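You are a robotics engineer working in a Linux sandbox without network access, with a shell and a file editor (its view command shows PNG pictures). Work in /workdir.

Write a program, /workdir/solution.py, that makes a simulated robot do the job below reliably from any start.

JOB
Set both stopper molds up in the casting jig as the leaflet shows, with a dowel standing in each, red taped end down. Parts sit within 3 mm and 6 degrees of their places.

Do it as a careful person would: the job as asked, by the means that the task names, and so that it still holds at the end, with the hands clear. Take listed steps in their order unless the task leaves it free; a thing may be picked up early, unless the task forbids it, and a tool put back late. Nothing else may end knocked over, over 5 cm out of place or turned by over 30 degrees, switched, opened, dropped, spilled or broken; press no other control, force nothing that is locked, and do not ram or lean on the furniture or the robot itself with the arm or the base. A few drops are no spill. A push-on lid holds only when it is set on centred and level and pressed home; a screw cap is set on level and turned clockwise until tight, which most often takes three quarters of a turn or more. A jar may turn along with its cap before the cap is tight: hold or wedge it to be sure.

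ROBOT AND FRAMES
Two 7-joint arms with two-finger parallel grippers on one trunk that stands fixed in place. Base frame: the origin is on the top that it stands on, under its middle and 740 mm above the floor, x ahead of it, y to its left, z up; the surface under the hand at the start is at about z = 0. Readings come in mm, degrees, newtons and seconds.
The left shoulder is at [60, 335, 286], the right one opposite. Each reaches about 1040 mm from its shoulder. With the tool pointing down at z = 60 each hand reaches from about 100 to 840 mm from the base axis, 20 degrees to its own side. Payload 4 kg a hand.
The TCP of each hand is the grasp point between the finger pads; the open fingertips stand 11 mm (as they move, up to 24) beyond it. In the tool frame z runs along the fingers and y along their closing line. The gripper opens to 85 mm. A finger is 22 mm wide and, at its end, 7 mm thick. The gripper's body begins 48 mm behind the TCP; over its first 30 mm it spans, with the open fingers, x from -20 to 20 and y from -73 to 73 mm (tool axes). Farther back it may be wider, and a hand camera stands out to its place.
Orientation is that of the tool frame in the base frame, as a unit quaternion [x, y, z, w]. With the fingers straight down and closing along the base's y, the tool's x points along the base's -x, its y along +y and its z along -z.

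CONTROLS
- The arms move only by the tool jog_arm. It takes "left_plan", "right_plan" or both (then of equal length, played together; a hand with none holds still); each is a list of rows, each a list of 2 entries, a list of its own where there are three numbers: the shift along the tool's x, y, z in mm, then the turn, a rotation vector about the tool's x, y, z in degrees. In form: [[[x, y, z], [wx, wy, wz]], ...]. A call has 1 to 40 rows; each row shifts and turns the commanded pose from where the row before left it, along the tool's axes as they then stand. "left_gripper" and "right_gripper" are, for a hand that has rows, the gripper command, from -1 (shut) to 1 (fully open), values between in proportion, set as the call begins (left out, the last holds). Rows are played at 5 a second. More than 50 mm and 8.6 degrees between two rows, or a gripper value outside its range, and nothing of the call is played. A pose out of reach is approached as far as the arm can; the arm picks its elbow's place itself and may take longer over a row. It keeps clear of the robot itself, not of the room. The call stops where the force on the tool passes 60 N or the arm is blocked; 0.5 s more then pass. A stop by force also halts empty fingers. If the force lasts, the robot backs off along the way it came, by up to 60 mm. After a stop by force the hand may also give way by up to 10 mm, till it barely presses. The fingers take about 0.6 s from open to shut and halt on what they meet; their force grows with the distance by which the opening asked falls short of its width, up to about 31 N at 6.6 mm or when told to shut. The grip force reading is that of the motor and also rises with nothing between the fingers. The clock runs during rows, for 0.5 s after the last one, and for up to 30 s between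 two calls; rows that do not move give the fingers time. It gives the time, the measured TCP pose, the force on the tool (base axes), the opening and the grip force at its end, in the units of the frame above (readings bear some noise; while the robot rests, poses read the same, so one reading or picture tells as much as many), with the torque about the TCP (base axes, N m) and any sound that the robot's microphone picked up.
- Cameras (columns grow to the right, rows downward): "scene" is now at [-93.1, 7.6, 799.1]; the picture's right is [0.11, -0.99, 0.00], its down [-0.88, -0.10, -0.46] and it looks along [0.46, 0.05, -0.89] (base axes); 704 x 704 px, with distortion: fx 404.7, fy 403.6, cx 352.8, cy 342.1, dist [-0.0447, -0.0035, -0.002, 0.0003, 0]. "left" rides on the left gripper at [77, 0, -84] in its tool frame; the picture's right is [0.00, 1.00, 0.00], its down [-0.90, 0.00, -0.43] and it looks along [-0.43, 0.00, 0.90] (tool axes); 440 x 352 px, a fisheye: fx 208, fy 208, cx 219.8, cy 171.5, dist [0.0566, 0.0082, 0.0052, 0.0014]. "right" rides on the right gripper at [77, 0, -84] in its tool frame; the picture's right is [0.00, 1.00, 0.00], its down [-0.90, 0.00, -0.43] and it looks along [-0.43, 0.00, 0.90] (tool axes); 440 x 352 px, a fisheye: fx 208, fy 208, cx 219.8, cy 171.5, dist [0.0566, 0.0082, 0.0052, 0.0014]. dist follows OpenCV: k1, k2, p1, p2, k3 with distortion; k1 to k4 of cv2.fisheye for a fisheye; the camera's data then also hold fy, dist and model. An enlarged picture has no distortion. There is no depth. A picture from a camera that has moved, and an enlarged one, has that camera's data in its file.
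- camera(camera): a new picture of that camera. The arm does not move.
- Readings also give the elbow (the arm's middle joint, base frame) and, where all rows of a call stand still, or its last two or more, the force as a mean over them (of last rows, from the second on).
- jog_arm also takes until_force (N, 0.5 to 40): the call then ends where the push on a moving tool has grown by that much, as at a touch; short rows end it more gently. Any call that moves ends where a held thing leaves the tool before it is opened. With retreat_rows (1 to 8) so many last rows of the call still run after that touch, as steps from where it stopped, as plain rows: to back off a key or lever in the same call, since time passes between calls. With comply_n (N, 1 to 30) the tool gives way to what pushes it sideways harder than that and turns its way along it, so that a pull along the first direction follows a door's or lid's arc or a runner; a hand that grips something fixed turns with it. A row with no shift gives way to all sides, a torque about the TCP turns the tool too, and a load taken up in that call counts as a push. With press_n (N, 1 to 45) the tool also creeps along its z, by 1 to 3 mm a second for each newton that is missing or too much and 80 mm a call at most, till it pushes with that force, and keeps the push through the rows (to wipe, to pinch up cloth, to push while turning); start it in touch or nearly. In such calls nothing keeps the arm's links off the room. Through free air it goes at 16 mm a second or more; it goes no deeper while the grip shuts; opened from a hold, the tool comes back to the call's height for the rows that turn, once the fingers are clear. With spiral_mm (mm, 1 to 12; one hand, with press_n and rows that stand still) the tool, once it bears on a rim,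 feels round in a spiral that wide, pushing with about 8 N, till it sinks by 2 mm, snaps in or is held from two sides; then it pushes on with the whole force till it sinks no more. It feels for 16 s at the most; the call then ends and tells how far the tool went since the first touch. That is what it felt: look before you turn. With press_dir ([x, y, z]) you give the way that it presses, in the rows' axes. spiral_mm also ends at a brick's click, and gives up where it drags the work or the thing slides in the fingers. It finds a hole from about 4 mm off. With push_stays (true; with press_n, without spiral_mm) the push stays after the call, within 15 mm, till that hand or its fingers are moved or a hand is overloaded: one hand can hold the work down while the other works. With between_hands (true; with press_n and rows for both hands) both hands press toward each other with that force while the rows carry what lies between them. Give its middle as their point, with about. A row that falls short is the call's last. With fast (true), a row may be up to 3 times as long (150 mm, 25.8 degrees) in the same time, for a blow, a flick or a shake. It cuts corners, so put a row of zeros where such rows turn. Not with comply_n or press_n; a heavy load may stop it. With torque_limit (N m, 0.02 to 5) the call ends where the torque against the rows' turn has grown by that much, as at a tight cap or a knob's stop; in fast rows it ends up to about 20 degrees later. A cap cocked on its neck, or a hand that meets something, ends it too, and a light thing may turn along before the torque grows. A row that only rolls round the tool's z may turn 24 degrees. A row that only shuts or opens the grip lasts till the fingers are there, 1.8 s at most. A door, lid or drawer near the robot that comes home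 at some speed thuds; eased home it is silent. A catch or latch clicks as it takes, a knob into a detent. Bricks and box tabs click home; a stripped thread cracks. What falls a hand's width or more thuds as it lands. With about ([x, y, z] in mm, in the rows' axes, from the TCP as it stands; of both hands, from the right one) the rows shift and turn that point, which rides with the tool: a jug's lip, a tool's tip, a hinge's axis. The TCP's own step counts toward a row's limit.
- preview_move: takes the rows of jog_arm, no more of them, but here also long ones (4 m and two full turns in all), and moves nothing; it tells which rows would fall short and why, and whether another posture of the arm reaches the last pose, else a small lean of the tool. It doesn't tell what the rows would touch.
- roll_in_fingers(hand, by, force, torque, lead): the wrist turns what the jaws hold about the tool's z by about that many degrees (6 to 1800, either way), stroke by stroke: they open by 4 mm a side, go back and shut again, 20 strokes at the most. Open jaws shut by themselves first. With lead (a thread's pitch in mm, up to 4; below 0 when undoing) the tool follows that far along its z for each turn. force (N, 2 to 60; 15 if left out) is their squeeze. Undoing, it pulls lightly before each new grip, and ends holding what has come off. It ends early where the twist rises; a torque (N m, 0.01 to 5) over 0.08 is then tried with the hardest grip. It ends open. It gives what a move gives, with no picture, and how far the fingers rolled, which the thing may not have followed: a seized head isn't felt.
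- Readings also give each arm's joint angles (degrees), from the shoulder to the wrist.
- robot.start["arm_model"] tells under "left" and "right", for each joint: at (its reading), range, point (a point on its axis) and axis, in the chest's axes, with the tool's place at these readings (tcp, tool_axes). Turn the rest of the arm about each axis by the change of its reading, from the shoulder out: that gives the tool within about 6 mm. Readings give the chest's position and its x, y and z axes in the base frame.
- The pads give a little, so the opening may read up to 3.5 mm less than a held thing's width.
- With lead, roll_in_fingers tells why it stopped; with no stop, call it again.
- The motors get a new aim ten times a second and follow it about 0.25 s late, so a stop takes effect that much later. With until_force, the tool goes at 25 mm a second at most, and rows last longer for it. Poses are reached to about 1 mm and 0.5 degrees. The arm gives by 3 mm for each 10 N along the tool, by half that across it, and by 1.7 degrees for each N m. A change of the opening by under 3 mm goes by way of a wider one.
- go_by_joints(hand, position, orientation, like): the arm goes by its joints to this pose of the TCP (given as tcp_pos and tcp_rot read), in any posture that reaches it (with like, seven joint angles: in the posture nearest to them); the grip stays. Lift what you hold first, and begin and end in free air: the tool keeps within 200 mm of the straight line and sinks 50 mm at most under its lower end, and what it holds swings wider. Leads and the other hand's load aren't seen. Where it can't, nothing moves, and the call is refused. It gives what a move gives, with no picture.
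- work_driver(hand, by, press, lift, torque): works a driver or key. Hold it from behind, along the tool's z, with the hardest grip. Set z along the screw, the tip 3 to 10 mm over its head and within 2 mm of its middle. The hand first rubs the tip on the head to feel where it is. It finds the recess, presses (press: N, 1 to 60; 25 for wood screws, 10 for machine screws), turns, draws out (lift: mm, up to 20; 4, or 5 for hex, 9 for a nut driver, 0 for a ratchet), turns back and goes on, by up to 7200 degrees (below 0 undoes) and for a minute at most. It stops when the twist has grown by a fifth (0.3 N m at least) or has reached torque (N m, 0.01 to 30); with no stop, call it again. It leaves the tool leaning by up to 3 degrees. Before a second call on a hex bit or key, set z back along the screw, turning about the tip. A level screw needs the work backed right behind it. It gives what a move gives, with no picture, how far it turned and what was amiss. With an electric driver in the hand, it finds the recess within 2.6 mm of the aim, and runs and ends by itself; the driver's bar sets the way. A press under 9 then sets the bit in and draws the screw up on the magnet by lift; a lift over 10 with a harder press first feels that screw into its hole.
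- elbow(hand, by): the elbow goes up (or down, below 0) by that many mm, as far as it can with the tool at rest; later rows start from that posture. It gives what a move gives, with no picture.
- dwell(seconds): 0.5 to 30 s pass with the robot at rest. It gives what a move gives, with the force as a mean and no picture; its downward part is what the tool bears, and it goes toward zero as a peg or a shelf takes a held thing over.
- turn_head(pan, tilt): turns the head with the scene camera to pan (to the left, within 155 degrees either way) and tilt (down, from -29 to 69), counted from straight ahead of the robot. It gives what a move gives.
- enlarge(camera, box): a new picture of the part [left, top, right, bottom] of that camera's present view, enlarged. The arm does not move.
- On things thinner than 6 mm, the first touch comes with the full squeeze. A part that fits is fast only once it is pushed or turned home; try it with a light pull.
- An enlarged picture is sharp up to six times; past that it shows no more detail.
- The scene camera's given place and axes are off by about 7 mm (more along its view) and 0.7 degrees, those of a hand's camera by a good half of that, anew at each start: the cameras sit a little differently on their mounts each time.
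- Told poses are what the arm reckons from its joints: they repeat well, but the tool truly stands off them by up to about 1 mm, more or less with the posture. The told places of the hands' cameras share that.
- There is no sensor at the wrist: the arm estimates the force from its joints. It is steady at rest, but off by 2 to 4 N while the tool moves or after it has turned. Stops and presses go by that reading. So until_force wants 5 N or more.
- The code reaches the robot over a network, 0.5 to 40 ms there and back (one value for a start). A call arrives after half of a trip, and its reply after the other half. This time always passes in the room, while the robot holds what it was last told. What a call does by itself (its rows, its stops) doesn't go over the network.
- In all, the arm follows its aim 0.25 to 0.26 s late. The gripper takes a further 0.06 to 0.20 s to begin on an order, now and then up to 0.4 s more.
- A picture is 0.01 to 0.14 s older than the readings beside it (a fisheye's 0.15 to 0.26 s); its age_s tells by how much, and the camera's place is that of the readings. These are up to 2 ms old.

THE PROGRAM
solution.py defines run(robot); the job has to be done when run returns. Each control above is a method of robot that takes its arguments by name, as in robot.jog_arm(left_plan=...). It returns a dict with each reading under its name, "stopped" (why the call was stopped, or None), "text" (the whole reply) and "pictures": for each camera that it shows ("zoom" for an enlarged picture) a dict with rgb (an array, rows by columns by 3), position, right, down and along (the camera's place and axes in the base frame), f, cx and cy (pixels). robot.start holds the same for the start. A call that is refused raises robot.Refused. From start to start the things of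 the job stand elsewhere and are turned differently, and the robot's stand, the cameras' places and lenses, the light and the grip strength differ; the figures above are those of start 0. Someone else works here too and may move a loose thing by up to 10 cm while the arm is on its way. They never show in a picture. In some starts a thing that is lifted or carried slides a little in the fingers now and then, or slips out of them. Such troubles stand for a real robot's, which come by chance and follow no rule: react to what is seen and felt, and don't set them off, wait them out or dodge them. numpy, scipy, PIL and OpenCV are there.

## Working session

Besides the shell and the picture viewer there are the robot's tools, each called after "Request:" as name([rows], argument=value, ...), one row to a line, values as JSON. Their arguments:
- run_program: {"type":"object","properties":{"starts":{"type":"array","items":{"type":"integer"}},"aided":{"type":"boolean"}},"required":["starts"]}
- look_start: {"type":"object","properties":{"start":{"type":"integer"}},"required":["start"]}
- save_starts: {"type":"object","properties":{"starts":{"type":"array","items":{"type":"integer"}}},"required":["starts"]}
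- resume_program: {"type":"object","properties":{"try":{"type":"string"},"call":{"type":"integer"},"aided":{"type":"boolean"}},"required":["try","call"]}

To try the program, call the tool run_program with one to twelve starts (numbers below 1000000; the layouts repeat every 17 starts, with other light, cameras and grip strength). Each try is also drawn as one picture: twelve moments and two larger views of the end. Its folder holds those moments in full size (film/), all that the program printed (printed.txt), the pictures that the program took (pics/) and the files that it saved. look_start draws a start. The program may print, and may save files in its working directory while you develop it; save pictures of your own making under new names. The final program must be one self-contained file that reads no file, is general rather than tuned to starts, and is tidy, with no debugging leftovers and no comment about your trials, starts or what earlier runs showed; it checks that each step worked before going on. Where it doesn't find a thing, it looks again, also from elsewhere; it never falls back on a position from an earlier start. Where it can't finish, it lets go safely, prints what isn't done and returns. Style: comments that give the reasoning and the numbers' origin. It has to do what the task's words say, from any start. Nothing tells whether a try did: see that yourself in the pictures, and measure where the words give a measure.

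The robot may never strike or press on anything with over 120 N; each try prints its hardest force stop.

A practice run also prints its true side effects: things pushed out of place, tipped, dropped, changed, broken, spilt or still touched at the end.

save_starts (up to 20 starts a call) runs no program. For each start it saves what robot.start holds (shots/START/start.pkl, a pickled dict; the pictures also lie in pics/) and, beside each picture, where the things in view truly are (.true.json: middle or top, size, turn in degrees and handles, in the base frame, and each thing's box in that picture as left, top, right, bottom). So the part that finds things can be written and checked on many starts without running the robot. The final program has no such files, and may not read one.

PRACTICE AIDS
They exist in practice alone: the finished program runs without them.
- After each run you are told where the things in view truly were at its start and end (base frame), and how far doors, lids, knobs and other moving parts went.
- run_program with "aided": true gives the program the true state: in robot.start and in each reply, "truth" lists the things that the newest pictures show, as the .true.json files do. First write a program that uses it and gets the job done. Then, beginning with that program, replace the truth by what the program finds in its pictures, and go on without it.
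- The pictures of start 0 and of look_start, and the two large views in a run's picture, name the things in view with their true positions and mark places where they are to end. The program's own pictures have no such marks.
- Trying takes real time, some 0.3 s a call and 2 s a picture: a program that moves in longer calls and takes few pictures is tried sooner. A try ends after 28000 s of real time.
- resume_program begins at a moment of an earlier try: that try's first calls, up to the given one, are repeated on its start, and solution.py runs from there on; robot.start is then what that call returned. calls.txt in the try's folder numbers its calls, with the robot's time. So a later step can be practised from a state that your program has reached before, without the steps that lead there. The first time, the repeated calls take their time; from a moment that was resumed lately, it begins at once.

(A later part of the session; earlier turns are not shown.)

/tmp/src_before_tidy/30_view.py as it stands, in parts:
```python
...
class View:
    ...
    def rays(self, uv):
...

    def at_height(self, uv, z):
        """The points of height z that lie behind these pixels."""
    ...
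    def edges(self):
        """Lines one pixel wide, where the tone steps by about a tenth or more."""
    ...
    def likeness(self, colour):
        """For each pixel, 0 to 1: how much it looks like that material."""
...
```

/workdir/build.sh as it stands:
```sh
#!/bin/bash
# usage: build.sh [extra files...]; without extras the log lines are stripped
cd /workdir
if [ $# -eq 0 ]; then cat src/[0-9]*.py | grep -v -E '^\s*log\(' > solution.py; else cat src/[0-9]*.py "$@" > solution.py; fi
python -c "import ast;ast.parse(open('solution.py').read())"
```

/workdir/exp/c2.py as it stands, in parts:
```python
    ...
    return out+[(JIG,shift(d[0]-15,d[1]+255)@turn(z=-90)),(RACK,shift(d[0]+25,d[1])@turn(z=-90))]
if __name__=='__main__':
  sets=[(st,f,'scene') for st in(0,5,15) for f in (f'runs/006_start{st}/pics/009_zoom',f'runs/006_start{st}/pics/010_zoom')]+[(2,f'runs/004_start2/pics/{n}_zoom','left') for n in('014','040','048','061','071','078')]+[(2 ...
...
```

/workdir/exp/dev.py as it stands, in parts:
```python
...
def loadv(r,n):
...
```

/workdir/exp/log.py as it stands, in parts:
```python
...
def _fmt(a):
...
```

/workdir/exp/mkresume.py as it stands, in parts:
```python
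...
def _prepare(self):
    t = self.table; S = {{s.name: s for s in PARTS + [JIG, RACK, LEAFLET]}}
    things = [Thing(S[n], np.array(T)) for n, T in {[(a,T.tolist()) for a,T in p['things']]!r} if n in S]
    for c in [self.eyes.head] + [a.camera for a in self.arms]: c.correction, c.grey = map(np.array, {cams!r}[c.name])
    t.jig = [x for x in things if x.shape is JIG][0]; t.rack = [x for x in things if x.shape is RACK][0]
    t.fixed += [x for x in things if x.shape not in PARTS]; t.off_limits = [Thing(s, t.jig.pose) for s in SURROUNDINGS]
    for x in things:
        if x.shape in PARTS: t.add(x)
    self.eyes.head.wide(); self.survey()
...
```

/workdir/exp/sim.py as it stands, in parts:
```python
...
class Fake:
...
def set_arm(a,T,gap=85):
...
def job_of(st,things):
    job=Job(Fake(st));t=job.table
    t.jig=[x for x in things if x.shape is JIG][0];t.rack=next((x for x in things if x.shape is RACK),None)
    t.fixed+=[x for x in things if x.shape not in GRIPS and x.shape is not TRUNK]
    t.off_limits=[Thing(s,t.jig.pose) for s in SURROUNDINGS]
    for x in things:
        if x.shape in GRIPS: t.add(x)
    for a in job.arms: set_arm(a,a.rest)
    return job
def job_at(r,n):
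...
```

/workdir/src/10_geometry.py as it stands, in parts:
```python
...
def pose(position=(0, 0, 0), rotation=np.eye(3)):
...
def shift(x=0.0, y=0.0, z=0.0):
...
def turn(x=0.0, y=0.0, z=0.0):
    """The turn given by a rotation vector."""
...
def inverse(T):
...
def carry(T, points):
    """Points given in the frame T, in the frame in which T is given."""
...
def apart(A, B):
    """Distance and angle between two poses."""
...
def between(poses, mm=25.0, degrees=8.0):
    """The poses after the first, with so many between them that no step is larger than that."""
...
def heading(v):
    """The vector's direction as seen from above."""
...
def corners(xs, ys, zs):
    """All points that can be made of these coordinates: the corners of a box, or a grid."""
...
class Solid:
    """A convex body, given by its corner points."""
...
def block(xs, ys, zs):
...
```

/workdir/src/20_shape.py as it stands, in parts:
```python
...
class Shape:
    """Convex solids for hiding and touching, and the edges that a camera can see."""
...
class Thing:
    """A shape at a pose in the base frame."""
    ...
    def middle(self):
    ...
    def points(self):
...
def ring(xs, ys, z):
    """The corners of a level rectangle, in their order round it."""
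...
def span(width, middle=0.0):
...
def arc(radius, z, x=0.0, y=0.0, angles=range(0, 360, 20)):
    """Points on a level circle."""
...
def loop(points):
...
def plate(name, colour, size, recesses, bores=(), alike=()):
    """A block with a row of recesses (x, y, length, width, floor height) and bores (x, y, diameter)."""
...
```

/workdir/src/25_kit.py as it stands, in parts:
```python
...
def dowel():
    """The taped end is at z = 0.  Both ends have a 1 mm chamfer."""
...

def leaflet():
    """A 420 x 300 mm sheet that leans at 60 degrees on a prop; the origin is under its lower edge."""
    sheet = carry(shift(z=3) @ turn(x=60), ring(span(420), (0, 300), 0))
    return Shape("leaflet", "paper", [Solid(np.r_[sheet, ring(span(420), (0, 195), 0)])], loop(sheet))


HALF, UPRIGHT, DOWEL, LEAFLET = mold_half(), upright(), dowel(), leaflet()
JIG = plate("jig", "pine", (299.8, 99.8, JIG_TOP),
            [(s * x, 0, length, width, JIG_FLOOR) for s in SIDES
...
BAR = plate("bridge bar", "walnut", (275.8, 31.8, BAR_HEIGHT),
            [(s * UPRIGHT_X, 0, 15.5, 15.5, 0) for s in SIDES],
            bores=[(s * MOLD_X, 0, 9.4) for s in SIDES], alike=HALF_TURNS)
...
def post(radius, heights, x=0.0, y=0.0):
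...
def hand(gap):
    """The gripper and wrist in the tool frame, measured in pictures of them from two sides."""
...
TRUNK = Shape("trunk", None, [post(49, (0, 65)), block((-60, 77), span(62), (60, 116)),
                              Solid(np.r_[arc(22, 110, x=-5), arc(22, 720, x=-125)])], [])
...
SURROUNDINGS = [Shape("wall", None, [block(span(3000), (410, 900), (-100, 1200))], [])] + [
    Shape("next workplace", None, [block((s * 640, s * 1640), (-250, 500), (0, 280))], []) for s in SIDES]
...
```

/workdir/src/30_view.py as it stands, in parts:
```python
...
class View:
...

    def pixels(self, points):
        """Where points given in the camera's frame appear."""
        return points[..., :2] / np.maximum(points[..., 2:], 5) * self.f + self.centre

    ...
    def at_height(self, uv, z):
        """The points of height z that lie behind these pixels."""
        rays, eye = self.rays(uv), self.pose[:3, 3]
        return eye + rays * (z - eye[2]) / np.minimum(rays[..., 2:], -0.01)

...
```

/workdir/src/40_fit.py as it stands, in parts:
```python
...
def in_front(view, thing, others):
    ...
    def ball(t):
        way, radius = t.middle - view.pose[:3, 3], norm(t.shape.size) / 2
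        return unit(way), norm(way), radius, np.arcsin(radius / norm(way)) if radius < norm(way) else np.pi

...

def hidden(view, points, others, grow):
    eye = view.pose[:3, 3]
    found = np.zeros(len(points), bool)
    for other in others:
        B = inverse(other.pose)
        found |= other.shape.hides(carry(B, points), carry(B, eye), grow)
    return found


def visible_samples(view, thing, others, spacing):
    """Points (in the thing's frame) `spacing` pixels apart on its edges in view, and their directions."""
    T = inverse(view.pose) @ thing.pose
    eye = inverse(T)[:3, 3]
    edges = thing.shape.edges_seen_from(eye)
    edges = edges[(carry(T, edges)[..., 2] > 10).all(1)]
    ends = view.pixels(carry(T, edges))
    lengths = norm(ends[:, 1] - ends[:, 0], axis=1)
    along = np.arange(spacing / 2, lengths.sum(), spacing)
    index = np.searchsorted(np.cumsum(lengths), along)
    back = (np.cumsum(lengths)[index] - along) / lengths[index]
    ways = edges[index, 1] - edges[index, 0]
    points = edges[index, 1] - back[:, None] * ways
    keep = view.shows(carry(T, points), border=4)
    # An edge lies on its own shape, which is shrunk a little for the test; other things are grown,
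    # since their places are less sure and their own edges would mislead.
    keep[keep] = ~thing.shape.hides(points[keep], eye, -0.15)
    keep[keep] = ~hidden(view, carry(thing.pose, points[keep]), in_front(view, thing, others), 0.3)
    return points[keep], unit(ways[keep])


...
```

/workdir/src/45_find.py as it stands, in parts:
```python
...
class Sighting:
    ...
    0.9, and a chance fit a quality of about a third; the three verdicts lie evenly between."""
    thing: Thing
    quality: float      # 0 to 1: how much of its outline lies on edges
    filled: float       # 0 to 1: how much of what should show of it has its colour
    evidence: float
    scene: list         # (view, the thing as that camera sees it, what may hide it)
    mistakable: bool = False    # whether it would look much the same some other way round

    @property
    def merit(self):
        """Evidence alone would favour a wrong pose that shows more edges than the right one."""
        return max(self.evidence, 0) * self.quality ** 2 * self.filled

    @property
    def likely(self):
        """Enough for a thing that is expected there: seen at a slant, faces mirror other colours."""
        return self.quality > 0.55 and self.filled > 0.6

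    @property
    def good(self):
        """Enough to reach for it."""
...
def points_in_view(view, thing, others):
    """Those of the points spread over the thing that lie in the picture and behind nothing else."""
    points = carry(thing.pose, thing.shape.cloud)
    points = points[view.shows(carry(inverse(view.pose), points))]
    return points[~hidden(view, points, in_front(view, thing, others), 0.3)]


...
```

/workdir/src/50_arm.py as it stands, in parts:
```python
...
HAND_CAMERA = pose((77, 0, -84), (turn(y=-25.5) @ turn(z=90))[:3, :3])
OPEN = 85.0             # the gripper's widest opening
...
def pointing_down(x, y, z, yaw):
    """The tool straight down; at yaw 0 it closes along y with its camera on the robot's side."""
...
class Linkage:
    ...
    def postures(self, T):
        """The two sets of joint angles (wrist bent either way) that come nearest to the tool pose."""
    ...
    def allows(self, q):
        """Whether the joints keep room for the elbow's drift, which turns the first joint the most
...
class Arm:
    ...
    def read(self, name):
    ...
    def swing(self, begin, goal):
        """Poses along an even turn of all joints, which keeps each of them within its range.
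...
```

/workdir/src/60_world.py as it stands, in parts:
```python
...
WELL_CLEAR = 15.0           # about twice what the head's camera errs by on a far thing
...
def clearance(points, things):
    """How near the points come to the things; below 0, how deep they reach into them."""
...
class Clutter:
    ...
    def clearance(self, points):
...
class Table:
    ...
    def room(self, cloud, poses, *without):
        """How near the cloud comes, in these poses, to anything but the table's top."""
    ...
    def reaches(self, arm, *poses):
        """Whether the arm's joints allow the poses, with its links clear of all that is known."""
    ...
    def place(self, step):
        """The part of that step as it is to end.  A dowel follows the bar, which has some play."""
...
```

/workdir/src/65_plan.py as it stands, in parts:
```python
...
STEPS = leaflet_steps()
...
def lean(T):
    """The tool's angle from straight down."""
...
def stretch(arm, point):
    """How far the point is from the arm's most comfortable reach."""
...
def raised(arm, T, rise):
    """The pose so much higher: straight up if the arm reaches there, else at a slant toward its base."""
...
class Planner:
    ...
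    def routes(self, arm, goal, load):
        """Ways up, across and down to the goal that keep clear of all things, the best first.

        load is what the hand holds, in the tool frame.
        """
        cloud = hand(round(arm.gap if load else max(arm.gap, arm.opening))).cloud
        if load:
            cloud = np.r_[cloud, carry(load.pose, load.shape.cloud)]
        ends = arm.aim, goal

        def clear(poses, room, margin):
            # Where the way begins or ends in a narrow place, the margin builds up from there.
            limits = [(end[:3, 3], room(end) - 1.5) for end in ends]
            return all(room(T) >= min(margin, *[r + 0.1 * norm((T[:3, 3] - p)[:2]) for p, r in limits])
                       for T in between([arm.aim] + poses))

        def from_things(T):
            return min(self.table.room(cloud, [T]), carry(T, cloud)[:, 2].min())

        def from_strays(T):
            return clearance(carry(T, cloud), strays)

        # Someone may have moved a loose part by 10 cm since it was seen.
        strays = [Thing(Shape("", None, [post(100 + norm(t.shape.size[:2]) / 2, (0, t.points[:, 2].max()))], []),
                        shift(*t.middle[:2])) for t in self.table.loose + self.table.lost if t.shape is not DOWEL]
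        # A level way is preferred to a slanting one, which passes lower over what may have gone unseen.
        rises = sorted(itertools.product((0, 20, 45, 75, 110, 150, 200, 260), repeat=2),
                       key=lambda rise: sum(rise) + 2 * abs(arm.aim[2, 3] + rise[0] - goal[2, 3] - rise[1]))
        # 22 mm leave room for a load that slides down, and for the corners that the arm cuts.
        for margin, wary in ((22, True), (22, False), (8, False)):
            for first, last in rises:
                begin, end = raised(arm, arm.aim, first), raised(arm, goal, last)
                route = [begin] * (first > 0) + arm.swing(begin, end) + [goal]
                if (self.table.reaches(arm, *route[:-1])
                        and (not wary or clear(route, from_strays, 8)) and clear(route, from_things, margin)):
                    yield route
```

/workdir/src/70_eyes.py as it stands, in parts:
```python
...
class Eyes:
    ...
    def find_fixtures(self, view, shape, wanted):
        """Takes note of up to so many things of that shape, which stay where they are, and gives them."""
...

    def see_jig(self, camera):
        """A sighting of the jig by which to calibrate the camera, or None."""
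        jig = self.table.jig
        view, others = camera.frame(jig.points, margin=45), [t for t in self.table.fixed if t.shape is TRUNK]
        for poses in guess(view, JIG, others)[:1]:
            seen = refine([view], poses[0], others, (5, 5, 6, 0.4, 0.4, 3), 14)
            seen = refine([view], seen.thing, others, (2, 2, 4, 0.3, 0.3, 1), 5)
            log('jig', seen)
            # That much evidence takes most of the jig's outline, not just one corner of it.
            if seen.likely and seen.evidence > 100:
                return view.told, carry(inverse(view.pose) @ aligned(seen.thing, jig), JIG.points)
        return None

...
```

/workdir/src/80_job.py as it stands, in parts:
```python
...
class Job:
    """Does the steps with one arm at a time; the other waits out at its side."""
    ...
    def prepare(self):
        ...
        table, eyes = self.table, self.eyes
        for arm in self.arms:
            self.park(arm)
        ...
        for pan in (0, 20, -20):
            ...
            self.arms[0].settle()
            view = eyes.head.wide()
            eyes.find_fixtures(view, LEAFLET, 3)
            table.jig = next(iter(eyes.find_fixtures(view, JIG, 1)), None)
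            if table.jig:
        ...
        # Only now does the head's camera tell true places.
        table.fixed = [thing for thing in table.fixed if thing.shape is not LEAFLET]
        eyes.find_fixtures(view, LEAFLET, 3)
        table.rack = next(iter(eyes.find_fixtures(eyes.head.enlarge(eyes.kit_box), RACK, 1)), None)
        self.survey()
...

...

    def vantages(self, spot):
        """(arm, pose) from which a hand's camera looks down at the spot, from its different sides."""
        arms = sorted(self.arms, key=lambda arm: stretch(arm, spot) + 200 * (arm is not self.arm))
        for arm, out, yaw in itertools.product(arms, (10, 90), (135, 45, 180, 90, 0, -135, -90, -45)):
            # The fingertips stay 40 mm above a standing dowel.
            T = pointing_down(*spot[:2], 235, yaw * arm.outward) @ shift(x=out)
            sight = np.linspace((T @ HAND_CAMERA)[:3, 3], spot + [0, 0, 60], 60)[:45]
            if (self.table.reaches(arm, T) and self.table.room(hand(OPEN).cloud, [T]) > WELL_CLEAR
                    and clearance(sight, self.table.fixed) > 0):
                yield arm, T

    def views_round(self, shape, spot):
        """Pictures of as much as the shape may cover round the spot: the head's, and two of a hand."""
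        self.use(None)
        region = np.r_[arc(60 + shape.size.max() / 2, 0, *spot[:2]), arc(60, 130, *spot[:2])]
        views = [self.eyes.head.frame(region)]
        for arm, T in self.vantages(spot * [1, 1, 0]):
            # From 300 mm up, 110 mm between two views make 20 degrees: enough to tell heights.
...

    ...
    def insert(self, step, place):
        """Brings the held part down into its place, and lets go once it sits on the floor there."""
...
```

View /tmp/a.png

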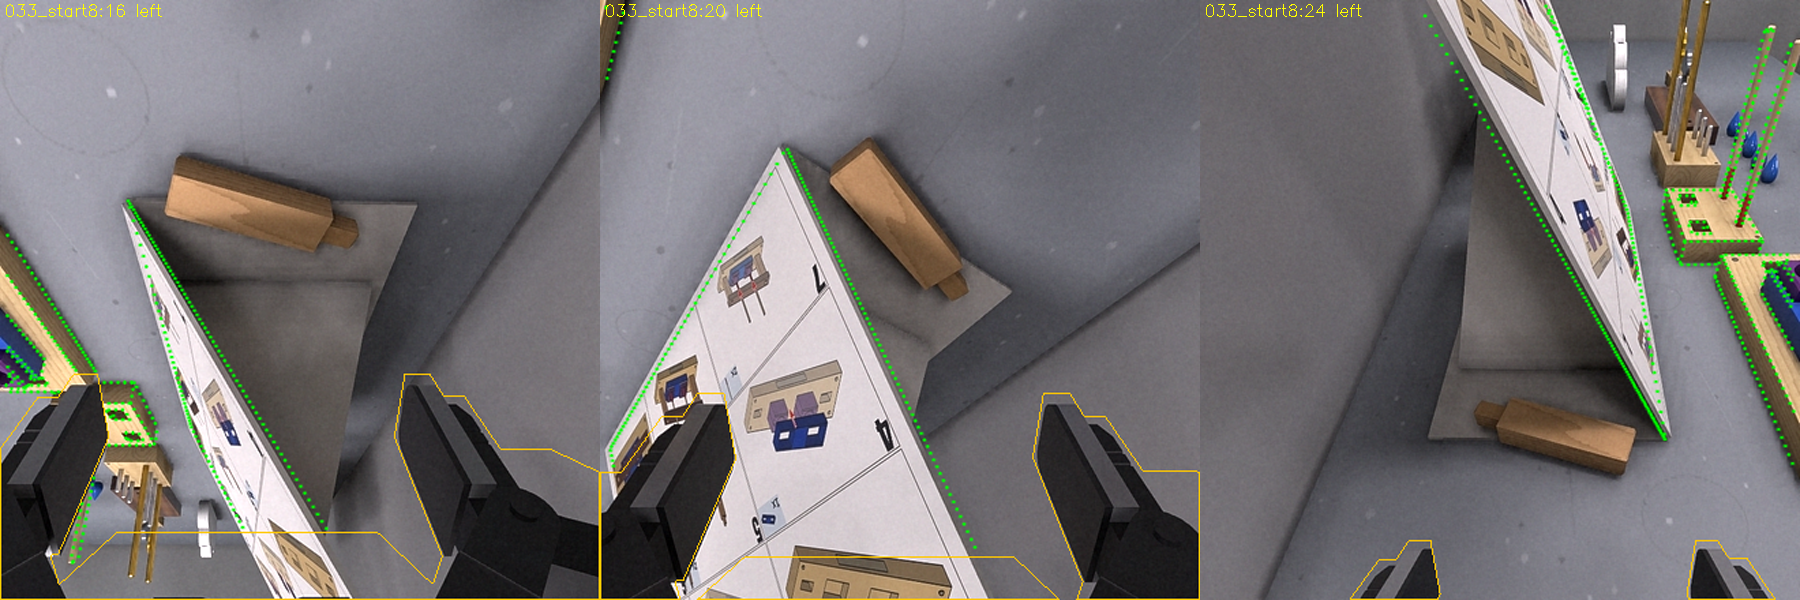

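```bash
cd /workdir && cat > /tmp/m.py <<'EOF'
exec(open('/workdir/exp/sim.py').read())
np.set_printoptions(precision=1,suppress=True)
for n,off,pts in ((16,0,[(417,204),(370,282),(178,280),(124,203)]),(24,1200,[(1428,437),(1460,368),(1628,370),(1668,438)]),(20,600,[(1011,292),(783,146),(930,360)])):
    v=loadv('033_start8',n);L=min([t for t in v.things if t.shape is LEAFLET],key=lambda t:abs(t.middle[1]))
    k=v.size[0]/600
    print(n,carry(inverse(L.pose),v.at_height((np.array(pts)-[off,0])*k,3)).round().tolist())
    # rear edge of prop: intersect with plane x=-126
    e={16:(333,495),24:(1476,120)}.get(n)
    if e:
        r=v.rays((np.array(e)-[off,0])*k);o=carry(inverse(L.pose),v.pose[:3,3]);r=inverse(L.pose)[:3,:3]@r
        for X in(-126,-147): print('  ',o+r*(X-o[0])/r[0])
EOF
python /tmp/m.py; grep -o '"name": "leaflet"[^}]*' shots/8/pics/000_scene.true.json | head -2
```

```text
16 [[-210.0, 189.0, 3.0], [-126.0, 178.0, 3.0], [-126.0, 23.0, 3.0], [-207.0, -3.0, 3.0]]
   [-126.   131.5  165.9]
   [-147.   127.7  170.4]
24 [[-210.0, 188.0, 3.0], [-126.0, 177.0, 3.0], [-127.0, 23.0, 3.0], [-209.0, -3.0, 3.0]]
   [-126.   128.6  173.5]
   [-147.   124.5  178.2]
20 [[-208.0, 189.0, 3.0], [-210.0, -2.0, 3.0], [-112.0, 190.0, 3.0]]
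"name": "leaflet", "centre": [519.0, -130.0, 133.0], "size": [420.0, 193.0, 265.0], "yaw": -91.0, "tilt": 0, "foot_top_z": [0.0, 265.0], "box": [320, 116, 535, 263]
```

```bash
cd /workdir && for s in 0 4 5; do echo == $s; grep -B9 -A7 -m1 "no clear way" runs/030_start$s/log.txt | grep -v -E "confirm|candidate" | cut -c1-210; done
```

```text
== 0
69s #58 > search [collar mold half bridge bar upright dowel]
69s #58 STAGE Plan(right <bridge bar [156.0 -32.4 10.02] yaw 57.0 up [0 0 1]> tcp [191.3 21.9 29.5] lean 15/71 cam 57/-104 w 32 gc 8.0 open 52 cost 20.5)
69s #58 > travel T([171.7 -8.66 164.7] cam 57 lean 15)
96s #65 look_at -> <bridge bar [155.7 -33.0 10.33] yaw 56.9 up [0 -0 1]> q0.99 f1.00 e109 (0.1)
101s #68 look_at -> <bridge bar [155.3 -33.2 10.34] yaw 57.1 up [0 -0 1]> q0.87 f1.00 e85 (0.2)
104s #70 > travel T([151.8 -164.8 70.5] cam -104 lean 71)
104s #70 ! travel Trouble('there is no clear way for the arm')
104s #70 STAGE trouble Trouble('there is no clear way for the arm')
104s #70 > put_aside
104s #70 > set_down T([210.0 -20.0 0] cam 90 lean 180)
104s #70 > travel T([210.4 44.8 69.2] cam 90 lean 15)
109s #75 in_hand -> <bridge bar [210.2 -19.63 50.3] yaw 89.9 up [0 -0 1]> q0.98 f1.00 e342 (3.2)
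109s #75 hold changed [0.68 0.71 -0.22 -0.34 -0 0.05]
116s #77 lowered -15 True [0.89 -1.08 -0.72 -0.07 0.2 0.06]
== 4
842s #867   placed <upright [333.9 97.9 72.7] yaw -90.1 up [0 -0 1]> q0.94 f1.00 e112 [0.66 0.34]
842s #867 > attempt right upright
842s #867 choose -> Plan(left <upright [463.2 184.6 15.15] yaw -170.6 up [-1 -0 -0]> tcp [476.7 176.0 26.0] lean 0/90 cam -32/162 w 20 gc 0.0 open 40 cost 14.8) (3.3)
842s #867 > travel T([476.8 176.0 166.0] cam -32 lean 0)
862s #884 look_at -> <upright [462.9 184.1 15.38] yaw -13.4 up [-1 0 0]> q1.00 f1.00 e145 (0.2)
866s #887 look_at -> <upright [463.1 184.3 15.6] yaw 124.5 up [-1 0 -0]> q0.98 f0.99 e118 (0.2)
870s #889 > set_down T([410.0 380.0 0] cam 45 lean 180)
870s #889 > travel T([402.1 372.7 117.6] cam 70 lean 90)
870s #889 ! travel Trouble('there is no clear way for the arm')
870s #889 ! set_down Trouble('there is no clear way for the arm')
870s #889 ! attempt Trouble('there is no clear way for the arm')
870s #889 > put_aside
878s #892 > survey
878s #892 > travel T([150.0 790.0 380.0] cam -30 lean 0)
== 5
700s #642 lowered -4 True [0.09 -0.14 0.14 0.08 -0.09 0.41]
704s #647 in place? <upright [234.4 -37.4 72.8] yaw -90.7 up [-0 0 1]> q0.94 f1.00 e196 [0.9 0.6]
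704s #647 > attempt bridge bar
704s #647 choose -> Plan(right <bridge bar [235.8 362.3 9.79] yaw 135.9 up [0 -0 1]> tcp [235.8 362.3 25.9] lean 0/0 cam -44/90 w 32 gc 0.0 open 52 cost 2.5) (0.1)
704s #647 > travel T([235.6 362.1 95.9] cam -44 lean 0)
718s #670 look_at -> <bridge bar [234.0 362.4 10.14] yaw 136.0 up [-0 0 1]> q0.88 f1.00 e144 (0.1)
723s #673 look_at -> <bridge bar [234.2 362.4 10.25] yaw 135.9 up [0 0 1]> q0.96 f1.00 e97 (0.2)
726s #675 > travel T([234.6 80.7 204.2] cam 90 lean 0)
726s #675 ! travel Trouble('there is no clear way for the arm')
726s #675 ! attempt Trouble('there is no clear way for the arm')
726s #675 > put_aside
741s #678 > survey
741s #678 > travel T([150.0 -790.0 380.0] cam 30 lean 0)
```

```bash
cd /workdir && cat > /tmp/nw.py <<'EOF'
exec(open('/workdir/exp/sim.py').read())
import re
np.set_printoptions(precision=0,suppress=True,linewidth=160)
def case(r,n,side,shape,mid,goal):
    job=job_at(r,n);t=job.table;v=pickle.load(open(f'/workdir/runs/{r}/v{n}.pkl','rb'));k=['left','right'].index(side);a=job.arms[k]
    part=min([x for x in t.loose if x.shape is shape],key=lambda x:norm(x.middle[:2]-mid));T=v['hands'][k][1];t.loose.remove(part)
    load=Thing(shape,inverse(T)@part.pose);w=min(shape.size[:2]) 
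    lift=shift(*-40*T[:3,2]) if shape is DOWEL else shift(z=40)
    set_arm(a,lift@T,w);G=goal(job,load)
    print('==',r,_fmt(a.aim),_fmt(G),a.linkage.postures(a.aim)[0],a.linkage.postures(G)[0],'route',next(job.planner.routes(a,G,load),None) is not None)
    cloud=np.r_[hand(round(w)).cloud,carry(load.pose,shape.cloud)]
    for rise in (0,45,110,200):
        b,e=raised(a,a.aim,rise),raised(a,G,max(0,a.aim[2,3]+rise-G[2,3]));route=[b]+a.swing(b,e)+[G]
        print(rise,'allow',''.join('.X'[not a.linkage.allows(a.linkage.postures(P)[0])] for P in route),'reach',''.join('.X'[not t.reaches(a,P)] for P in route),np.array([t.room(cloud,[P]) for P in between([a.aim]+route)])[::2])
    return job,a,G,load
def tool(p,cam,ln,load,tip):
    # pose with that heading and lean whose load is level as wanted
    return tip@inverse(load.pose)
if __name__=='__main__':
    print(Job(Fake(0)).arms[0].linkage.limits.T)
    case('030_start5',673,'right',BAR,(234,362),lambda j,l:min((shift(z=68)@j.table.place(STEPS[7]).pose@s@inverse(l.pose) for s in BAR.symmetries),key=lambda T:lean(T)+abs(heading(T[:3,0])-90)))
    case('030_start4',887,'left',UPRIGHT,(463,184),lambda j,l:shift(410,380,40)@turn(z=45)@inverse(l.pose))
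    case('029_start61',819,'left',DOWEL,(136,-294),lambda j,l:pointing_down(450,178,67,-90)@turn(y=-30))
EOF
python /tmp/nw.py
```

```text
[[-175. -126. -175.    2. -175. -117. -175.]
 [ 175.  126.  175.  145.  175.  117.  175.]]
== 030_start5 T([234.6 362.2 65.9] cam -44 lean 0) T([234.6 80.8 203.8] cam 90 lean 1) [  76.   72.   -0.   26.    0.   82. -120.] [67. 25. -0. 95. -0. 61. 23.] route False
0 allow .......... reach .......... [25. 25. 13. -0.  7. 25. 11.  7. 17. 25. 25. 25. 25.]
45 allow .......... reach .......... [25. 25. 25.  3.  3. 19. 25. 20. 25. 25. 25. 25. 25. 25.]
110 allow .......... reach .......... [ 25.  25.  25.   6. -12.  -3.  12.  25.  25.  25.  25.  25.  25.  25.  25.]
200 allow .......... reach .......... [ 25.  25.  25.  -8. -23. -48. -42. -24.  13.  25.  25.  25.  25.  25.  25.  25.  25.  25.]
== 030_start4 T([476.5 176.3 66.5] cam -32 lean 0) T([401.6 372.6 117.7] cam 61 lean 90) [ 20.  37.   0. 105.   0.  38.  12.] [ 55.  79.   0. 140.  82.  84. 141.] route False
0 allow ......... reach ....X.... [25. 25. 25. 25. 10. 15. 21. 25. 18.  7.  1. -4. 10. 18. 25. 25. 25. 25. 25.]
45 allow ......... reach ....XX... [25. 25. 25. 25. 25. 19. 19. 25. 25. 23. 12.  0.  1. 15. 20. 25. 25. 25. 25.]
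110 allow .......X. reach .......X. [25. 25. 25. 25. 25. 25. 25. 25. 25. 25. 25. 25. 25. 25. 25. 25. 25. 25. 25. 25. 25. 25.]
200 allow ........X. reach ........X. [25. 25. 25. 25. 25. 25. 25. 25. 25. 25. 25. 25. 25. 25. 25. 25. 25. 25. 25. 25. 25. 25. 25. 25. 25. 25. 25.]
== 029_start61 T([138.4 -207.7 60.7] cam -90 lean 30) T([450.0 178.0 67.0] cam 90 lean 30) [  78.   38.    0.  117. -132.    8.  143.] [ -1.  38.   0. 117. -53.  39. -43.] route True
0 allow ............ reach ............ [ 17.  25.  25.   7. -10. -10. -10.  -8.  -3.  -0.   4.   8.  14.  23.  25.  25.]
45 allow ......... reach ......... [ 12.  25.  25.  25.   8. -10. -10. -10.  -2.   1.   4.   9.  16.  25.  25.  25.]
110 allow ....... reach ....... [ 12.  12.  12.  25.  25.  25.   3. -10.  -5.   4.  14.  25.  25.  25.  25.  25.  25.  25.]
200 allow ....... reach ....... [ 12.  12.  12.   2. -11.  25.  25.  25.  25.  25.  25.  25.  25.  25.  25.  25.  25.  25.  25.  25.  25.  25.]
```

```bash
cd /workdir && cat > /tmp/e.py <<'EOF'
import sys; sys.path.insert(0,'/workdir'); from sub import *
f='src/25_kit.py'
cut(f,'def leaflet():','HALF, UPRIGHT, DOWEL, LEAFLET =','''def leaflet():
    """A 420 x 300 mm sheet that leans at 60 degrees; the origin is under its lower edge."""
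    sheet = carry(shift(z=3) @ turn(x=60), ring(span(420), (0, 300), 0))
    return Shape("leaflet", "paper", [Solid(np.r_[sheet, sheet + [0, 10, -3]])], loop(sheet))


''')
sub(f,'''JIG = plate("jig"''','''# A leaflet stands on a thin foot and a narrower prop, so a part may fall into the niche on either side.
STAND = Shape("leaflet stand", "card", [block(span(420), (-3, 192), (0, 3)), Solid(
    np.r_[ring(span(252), (20, 180), 0), corners(span(252), [120], [210])])], [])
JIG = plate("jig"''')
f='src/40_fit.py'
sub(f,'''def hidden(view, points, others, grow):
    eye = view.pose[:3, 3]
    found''','''def hidden(eye, points, others, grow):
    """Whether any of the others, grown by so much, stands between each point and the eye."""
    found''')
sub(f,'~hidden(view, carry','~hidden(view.eye, carry')
sub(f,'t.middle - view.pose[:3, 3]','t.middle - view.eye')
f='src/30_view.py'
sub(f,'''    def pixels(self, points):''','''    @property
    def eye(self):
        return self.pose[:3, 3]

    def pixels(self, points):''')
sub(f,'self.rays(uv), self.pose[:3, 3]','self.rays(uv), self.eye')
f='src/45_find.py'
sub(f,'''        eye = view.pose[:3, 3]
        uv = uv[~hidden(view, eye +''','''        eye = view.eye
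        uv = uv[~hidden(eye, eye +''')
sub(f,'~hidden(view, points','~hidden(view.eye, points')
s=open(f).read().replace('view.pose[:3, 3]','view.eye');open(f,'w').write(s)
f='src/70_eyes.py'
sub(f,'''    def see_jig(self, camera):''','''    def find_leaflets(self, view):
        """Takes note anew of the job's own leaflet, and of those of the workplaces to either side."""
        table = self.table
        table.fixed = [thing for thing in table.fixed if thing.shape not in (LEAFLET, STAND)]
        for found in self.find_fixtures(view, LEAFLET, 3):
            table.fixed.append(Thing(STAND, found.pose))

    def see_jig(self, camera):''')
f='src/80_job.py'
sub(f,'''            eyes.find_fixtures(view, LEAFLET, 3)
            table.jig''','''            eyes.find_leaflets(view)
            table.jig''')
sub(f,'''        table.fixed = [thing for thing in table.fixed if thing.shape is not LEAFLET]
        eyes.find_fixtures(view, LEAFLET, 3)
''','''        eyes.find_leaflets(view)
''')
cut(f,'    def vantages(self, spot):','    def views_round(','''    def vantages(self, spot):
        """(arm, pose) from which a hand's camera looks at the spot, those with the freest sight first."""
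        table, around = self.table, arc(35, 15, *spot[:2])

        def quarters_hidden(vantage):
            return round(4 * hidden((vantage[1] @ HAND_CAMERA)[:3, 3], around, table.fixed, 0).mean())

        # From above, from beside, and at a slant; the fingertips stay higher than a standing dowel.
        stances = shift(10, 0, -235), shift(90, 0, -235), turn(y=-30) @ shift(z=-240)
        arms = sorted(self.arms, key=lambda arm: stretch(arm, spot) + 200 * (arm is not self.arm))
        found = [(arm, pointing_down(*spot[:2], 0, yaw * arm.outward) @ stance)
                 for arm in arms for stance in stances for yaw in (135, 45, 180, 90, 0, -135, -90, -45)]
        for arm, T in sorted(found, key=quarters_hidden):
            if table.reaches(arm, T) and table.room(hand(OPEN).cloud, [T]) > WELL_CLEAR:
                yield arm, T

''')
f='src/65_plan.py'
cut(f,'        ends = arm.aim, goal\n',None,'''        ends = arm.aim, goal
        # Someone may have moved a loose part by 10 cm since it was seen.
        strays = [Thing(Shape("", None, [post(100 + norm(t.shape.size[:2]) / 2, (0, t.points[:, 2].max()))], []),
                        shift(*t.middle[:2])) for t in self.table.loose + self.table.lost if t.shape is not DOWEL]

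        def from_things(T):
            return min(self.table.room(cloud, [T]), carry(T, cloud)[:, 2].min())

        def from_strays(T):
            return clearance(carry(T, cloud), strays)

        # Where the way begins or ends in a narrow place, the margin builds up from there.
        narrows = {room: [(T[:2, 3], room(T) - 1.5) for T in ends] for room in (from_things, from_strays)}

        def clear(poses, margins):
            return self.table.reaches(arm, *poses[1:]) and all(
                room(T) >= min(margin, *[least + 0.1 * norm(T[:2, 3] - end) for end, least in narrows[room]])
                for room, margin in margins.items() for T in between(poses))

        def stations(T, margins, detours):
            """The poses to which the hand can go straight from that end, to swing across from there."""
            poses = [raised(arm, T, rise) for rise in (20, 45, 75, 110, 150, 200, 260)]
            return [T] + [P for P in poses + [shift(*way) @ T for way in detours] if clear([T, P], margins)]

        def effort(pair):
            # A level way is preferred to a slanting one, which passes lower over what may have gone unseen.
            return sum(apart(P, T)[0] for P, T in zip(pair, ends)) + 2 * abs(pair[0][2, 3] - pair[1][2, 3])

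        # 22 mm leave room for a load that slides down, and for the corners that the arm cuts.
        # Failing that it goes closer, and at last by a detour, as from under an overhang.
        aside = [way for rise in (50, 160) for way in arc(130, rise, angles=range(0, 360, 45))]
        for margins, detours in (({from_strays: 8, from_things: 22}, []), ({from_things: 22}, []),
                                 ({from_things: 8}, []), ({from_things: WELL_CLEAR}, aside)):
            for begin, end in sorted(itertools.product(*[stations(T, margins, detours) for T in ends]), key=effort):
                across = [begin] + arm.swing(begin, end)
                if clear(across, margins):
                    yield across[begin is arm.aim:] + [goal]


''')
EOF
python /tmp/e.py; ./build.sh; grep -n "SHAPES\|name" exp/dev.py | head; grep -n "hidden(" exp/*.py src/*.py | cut -c1-140
```

```text
24:        if t['name'] in SH: out.append(Thing(SH[t['name']],shift(*t['centre'][:2],t['foot_top_z'][0])@turn(z=t['yaw'])))
27:def desc(t): return f"{t.shape.name} {t.middle.round(1)} yaw {heading(t.pose[:3,0]):.1f} up {t.pose[2,:3].round(2)}"
28:BYNAME={s.name:s for s in (HALF,COLLAR,UPRIGHT,BAR,DOWEL,JIG,RACK,LEAFLET,TRUNK,ARM_BASE)}
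32:    d=pickle.load(open(f'{rundir(r)}/v{n}.pkl','rb'));d['rgb']=cv2.imdecode(d['rgb'],1);c=Cam(d['grey']);c.told=d['told'];c.correction=d['correction'];c.name=d['name']
exp/sol_022.py:484:def hidden(view, points, others, grow):
exp/sol_022.py:510:    keep[keep] = ~hidden(view, carry(thing.pose, points[keep]), in_front(view, thing, others), 0.3)
exp/sol_022.py:862:    return points[~hidden(view, points, in_front(view, thing, others), 0.3)]
src/40_fit.py:18:def hidden(eye, points, others, grow):
src/40_fit.py:44:    keep[keep] = ~hidden(view.eye, carry(thing.pose, points[keep]), in_front(view, thing, others), 0.3)
src/45_find.py:263:    return points[~hidden(view.eye, points, in_front(view, thing, others), 0.3)]
src/45_find.py:295:        uv = uv[~hidden(eye, eye + view.rays(uv) * norm(thing.middle - eye), in_front(view, thing, others), 1)]
src/80_job.py:211:        def quarters_hidden(vantage):
src/80_job.py:212:            return round(4 * hidden((vantage[1] @ HAND_CAMERA)[:3, 3], around, table.fixed, 0).mean())
```

```bash
cd /workdir && sed -i 's/JIG,RACK,LEAFLET,TRUNK/JIG,RACK,LEAFLET,STAND,TRUNK/' exp/dev.py && sed -i 's/\[JIG, RACK, LEAFLET\]/[JIG, RACK, LEAFLET]/; s/; t.off_limits = /; t.fixed += [Thing(STAND, x.pose) for x in things if x.shape is LEAFLET]; t.off_limits = /' exp/mkresume.py && python - <<'EOF'
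import sys; sys.path.insert(0,'/workdir'); from sub import *
sub('exp/sim.py',"and x.shape is not TRUNK]","and x.shape not in (TRUNK,STAND)]+[Thing(STAND,x.pose) for x in things if x.shape is LEAFLET]")
EOF
time python /tmp/nw.py | grep ==; cat > exp/t_leaf.py <<'EOF'
# leaflet detection on the first wide view of many runs, before and after calibration
exec(open('/workdir/exp/sim.py').read())
import glob
for d in sorted(glob.glob('/workdir/runs/02[4-9]_*')+glob.glob('/workdir/runs/030_*')):
    r=d.split('/')[-1];st=int(r.split('start')[-1])
    ns=sorted(int(f.split('/v')[-1][:-4]) for f in glob.glob(d+'/v*.pkl'))
    v=loadv(r,ns[0]);late=next(x for x in (loadv(r,n) for n in ns if n>50) if x.camera.name=='scene')
    job=Job(Fake(st));t=job.table;out=[];L=[];log=lambda *a:L.append(f'{a[2].quality:.2f}/{a[2].filled:.2f}')
    for k in (0,1):
        if k:
            v.camera.correction=late.camera.correction;t.jig=[x for x in late.things if x.shape is JIG][0];t.fixed.append(t.jig);t.off_limits=[Thing(s,t.jig.pose) for s in SURROUNDINGS]
        job.eyes.find_leaflets(v);F=[x for x in t.fixed if x.shape is LEAFLET];out.append(len(F))
    tr=[x for x in json.load(open(f'/workdir/shots/{st%17}/pics/000_scene.true.json'))['things'] if x['name']=='leaflet'][0]
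    print(r,out,*L,_fmt(min((carry(x.pose,[0,94,0])[:2]-tr['centre'][:2] for x in F),key=norm)))
EOF
python exp/t_leaf.py
```

```text
== 030_start5 T([234.6 362.2 65.9] cam -44 lean 0) T([234.6 80.8 203.8] cam 90 lean 1) [  76.   72.   -0.   26.    0.   82. -120.] [67. 25. -0. 95. -0. 61. 23.] route True
== 030_start4 T([476.5 176.3 66.5] cam -32 lean 0) T([401.6 372.6 117.7] cam 61 lean 90) [ 20.  37.   0. 105.   0.  38.  12.] [ 55.  79.   0. 140.  82.  84. 141.] route True
== 029_start61 T([138.4 -207.7 60.7] cam -90 lean 30) T([450.0 178.0 67.0] cam 90 lean 30) [  78.   38.    0.  117. -132.    8.  143.] [ -1.  38.   0. 117. -53.  39. -43.] route True
024_start1 [2, 2] 0.98/0.97 0.99/0.99 0.55/0.98 0.35/0.83 0.98/1.00 0.99/1.00 0.65/0.99 0.32/0.85 [0.43 1]
024_start10 [3, 3] 1.00/0.98 0.99/1.00 0.68/1.00 1.00/1.00 0.99/1.00 0.69/1.00 [-0.6 2.05]
025_start1 [2, 2] 0.97/0.98 0.99/0.99 0.49/0.99 0.43/0.88 0.99/1.00 0.98/1.00 0.55/1.00 0.30/0.83 [0.02 1.34]
025_start10 [3, 3] 1.00/0.98 0.99/1.00 0.68/1.00 0.99/1.00 0.98/1.00 0.77/1.00 [-0.4 1.52]
026_start14 [2, 2] 1.00/1.00 0.98/0.99 0.02/0.97 0.21/0.79 0.17/0.68 1.00/1.00 0.98/1.00 0.20/0.83 0.19/1.00 0.19/0.69 [-0.71 2.04]
026_start16 [2, 2] 1.00/1.00 0.96/1.00 0.33/0.91 0.33/0.78 0.19/0.78 1.00/1.00 0.98/1.00 0.25/0.91 0.38/0.79 0.16/0.83 [-0.32 0.87]
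026_start2 [2, 2] 0.99/1.00 0.98/1.00 0.20/0.76 0.99/1.00 0.98/1.00 0.26/0.80 0.27/0.75 [-0.51 1.12]
026_start3 [3, 3] 1.00/1.00 1.00/1.00 0.44/1.00 0.30/0.93 0.70/0.85 1.00/1.00 0.96/1.00 0.33/0.99 1.00/0.91 [-1.06 -0.01]
027_start34 [2, 2] 0.96/1.00 0.99/1.00 0.46/0.85 0.32/0.61 0.25/0.83 0.98/1.00 0.99/1.00 0.44/0.85 0.26/0.77 0.14/0.88 [-0.94 1.48]
027_start36 [3, 3] 0.99/1.00 0.87/0.98 0.98/0.99 0.99/1.00 0.98/1.00 0.83/0.98 [0.77 2.23]
027_start37 [3, 2] 1.00/1.00 1.00/0.98 0.78/0.99 1.00/1.00 0.99/1.00 0.66/0.98 0.59/0.88 [0.21 1.55]
027_start39 [2, 2] 1.00/1.00 1.00/0.99 0.07/0.90 0.22/0.82 1.00/1.00 1.00/1.00 0.22/0.85 0.16/0.99 [-0.55 1.65]
027_start42 [1, 1] 1.00/1.00 0.63/0.99 0.37/0.93 0.14/1.00 0.14/0.58 0.53/0.98 1.00/1.00 0.35/0.94 0.14/0.63 [-0.8 1.67]
027_start49 [3, 2] 1.00/1.00 0.96/0.99 0.84/0.97 1.00/1.00 0.99/0.99 0.33/0.96 0.25/0.79 [-0.7 -0.59]
028_start14 [2, 2] 1.00/1.00 0.98/0.99 0.02/0.97 0.21/0.79 0.17/0.68 1.00/1.00 0.98/1.00 0.16/0.85 0.19/1.00 0.20/0.69 [-0.4 1.97]
028_start2 [2, 2] 0.99/1.00 0.98/1.00 0.20/0.76 0.99/1.00 0.98/1.00 0.24/0.75 0.26/0.75 [-0.65 0.35]
028_start3 [2, 3] 1.00/1.00 0.49/1.00 1.00/1.00 0.20/0.84 0.32/0.92 0.96/1.00 1.00/1.00 0.40/1.00 1.00/0.91 [-1.08 -0.05]
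028_start6 [2, 2] 1.00/1.00 0.93/0.97 0.45/0.89 0.24/0.81 0.49/0.82 1.00/1.00 0.96/1.00 0.48/0.90 0.24/0.82 0.49/0.81 [0.72 -0.23]
028_start7 [3, 3] 1.00/1.00 0.98/1.00 0.72/0.99 1.00/1.00 1.00/1.00 0.73/1.00 [1.66 2.33]
028_start9 [2, 2] 1.00/1.00 1.00/1.00 0.65/0.99 0.44/0.92 0.48/0.87 1.00/1.00 0.66/0.99 1.00/0.97 0.62/0.94 0.46/0.88 [0.65 1.27]
029_start52 [2, 2] 0.97/1.00 1.00/1.00 0.11/0.99 0.06/0.97 0.09/0.44 1.00/1.00 1.00/1.00 0.13/0.95 [-0.72 2.06]
029_start55 [2, 3] 1.00/1.00 0.78/0.98 0.20/0.95 0.09/0.89 0.43/1.00 0.98/1.00 1.00/1.00 0.99/1.00 [-0.7 -0.44]
029_start56 [2, 2] 1.00/1.00 1.00/1.00 0.19/0.72 1.00/1.00 1.00/1.00 0.20/0.68 [-0.34 1.3]
029_start61 [2, 2] 0.99/1.00 0.95/1.00 0.10/0.56 0.99/1.00 0.98/0.99 0.08/0.60 [0.17 0.2]
029_start63 [2, 2] 1.00/1.00 0.96/0.97 0.16/0.47 1.00/1.00 1.00/1.00 0.10/0.96 0.15/0.53 [-1.26 -0.75]
029_start66 [2, 2] 1.00/1.00 1.00/0.96 0.66/1.00 0.25/0.72 1.00/1.00 0.96/0.99 0.61/1.00 0.24/0.72 [0.43 0.01]
030_start0 [2, 2] 1.00/1.00 0.96/0.99 0.10/0.71 1.00/1.00 0.98/1.00 0.10/0.77 [-0.64 0.17]
030_start11 [2, 2] 0.94/1.00 0.94/1.00 0.13/1.00 0.35/0.87 0.22/0.95 1.00/1.00 1.00/1.00 0.19/0.94 0.39/0.97 0.24/0.85 [0.8 1.32]
030_start13 [2, 2] 0.71/1.00 0.89/1.00 0.27/0.97 0.51/0.94 0.27/0.80 1.00/1.00 1.00/1.00 0.53/0.99 0.38/0.87 [0.58 -0.3]
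030_start4 [2, 2] 0.96/1.00 0.99/1.00 0.18/0.82 0.10/0.80 0.98/1.00 0.99/1.00 0.19/0.83 0.10/0.79 [-0.05 1.31]
030_start5 [2, 2] 1.00/0.99 1.00/1.00 0.19/0.82 0.10/0.90 1.00/0.99 1.00/1.00 0.19/0.82 0.09/0.90 [-0.99 0.25]
030_start8 [2, 2] 0.98/0.99 1.00/1.00 0.41/1.00 0.19/0.78 0.98/1.00 1.00/1.00 0.46/0.97 0.19/0.78 [-0.73 0.99]
real	0m6.213s
user	0m6.060s
sys	0m0.201s
```

```bash
cd /workdir && (python exp/t_plan.py 0 1 2 3 4 5 6 7 8 > /tmp/p1 & python exp/t_plan.py 9 10 11 12 13 14 15 16 > /tmp/p2; wait); cat /tmp/p1 /tmp/p2
```

```text
0 l4 r1 r2 l2 l1 l1 r3 r0 r0 r0 8s
1 r3 l1 l2 l2 l1 l0 r1 r0 r1 r1 7s
2 l4 r6(w22 0/0) l2 l2 l1 l1 r4 r3 r0 r0 7s
3 l6(w50 15/15) l3 l1 r3 l2 l0 r1 r0 r0 r0 7s
4 l4 r2 r1 l2 l1 r1 l3 l0 r1 r0 8s
5 r9(w22 15/15) r5(w22 0/0) r3 r*6(w22 0/0) r3 l2 r1 r0 r0 r1 r1 20s
6 r4 r3 r1 r2 l2 r1 l3 l0 r1 r0 6s
7 l2 r1 l2 r2 l2 l1 r1 l1 r1 r0 7s
8 r8(w22 15/15) r6(w50 15/15) l2 l4 l4 l0 l12(w20 30/30) l0 r1 r1 11s
9 r8(w22 15/15) l1 l1 r2 r3 r0 r0 l1 l1 r1 7s
10 l4 r4 r2 r3 l2 l0 r1 r2 r0 r0 6s
11 l2 l2 l1 l1 r11(w54 15/15) l1 l0 l0 l1 r1 7s
12 r4 l1 l1 l1 l1 l0 l2 l8(w32 0/0) l1 r1 6s
13 r3 r2 l2 r3 l2 l0 r1 r2 r0 r0 7s
14 r4 l1 l1 l1 l5(w54 15/15) l1 l2 l2 l1 r1 7s
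15 r8(w22 15/15) r7(w50 15/15) r1 l6(w50 15/15) l2 r1 r3 l1 r1 r0 13s
16 r9(w50 15/15) r2 r2 l2 l7(w54 0/0) l0 r1 r3 r0 r0 10s
```

```bash
cd /workdir && cat > /tmp/lv.py <<'EOF'
exec(open('/workdir/exp/sim.py').read())
import glob
rows=[]
for r in sys.argv[1:]:
    d='/workdir/runs/'+r;st=int(r.split('start')[-1])
    ns=sorted(int(f.split('/v')[-1][:-4]) for f in glob.glob(d+'/v*.pkl'))
    v=loadv(r,ns[0]);late=next(x for x in (loadv(r,n) for n in ns if n>50) if x.camera.name=='scene')
    job=Job(Fake(st));t=job.table;L=[];log=lambda *a:L.append(a[2])
    v.camera.correction=late.camera.correction;job.eyes.find_leaflets(v)
    im=v.rgb.astype(np.uint8).copy()
    for s in L:
        p=v.pixels(carry(inverse(v.pose)@s.thing.pose,LEAFLET.edges[:,0])).astype(np.int32);cv2.polylines(im,[p],True,(0,255,0) if s.good else (255,0,0),1)
        print(r,_fmt(s))
    rows.append(np.vstack([im[:400],np.dstack([v.likeness('paper')[:400]*255]*3).astype(np.uint8)]))
cv2.imwrite('/tmp/a.png',cv2.resize(np.hstack(rows)[...,::-1],None,fx=.85,fy=.85))
EOF
python /tmp/lv.py 027_start42 029_start55 027_start36
```

```text
027_start42 <leaflet [517.3 -621.1 132.4] yaw -66.7 up [-0 -0 1]> q0.53 f0.98 e10
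027_start42 <leaflet [502.6 -127.7 134.6] yaw -90.8 up [0 -0 1]> q1.00 f1.00 e55
027_start42 <leaflet [286.7 -164.3 131.7] yaw -111.6 up [-0 -0 1]> q0.36 f0.94 e5
027_start42 <leaflet [335.9 776.8 131.6] yaw -140.0 up [0 0 1]> q0.14 f0.63 e-1
029_start55 <leaflet [586.5 -643.8 131.6] yaw -90.4 up [0 -0 1]> q0.98 f1.00 e30
029_start55 <leaflet [599.7 -0.87 134.4] yaw -92.5 up [-0 -0 1]> q1.00 f1.00 e51
029_start55 <leaflet [598.4 -0.76 135.6] yaw -92.6 up [0 0 1]> q0.99 f1.00 e50
027_start36 <leaflet [592.7 -50.9 134.5] yaw -88.8 up [0 -0 1]> q0.99 f1.00 e43
027_start36 <leaflet [593.3 -640.7 130.3] yaw -90.0 up [0 -0 1]> q0.98 f1.00 e28
027_start36 <leaflet [242.8 -851.5 130.8] yaw -77.2 up [0 0 1]> q0.83 f0.98 e17
```

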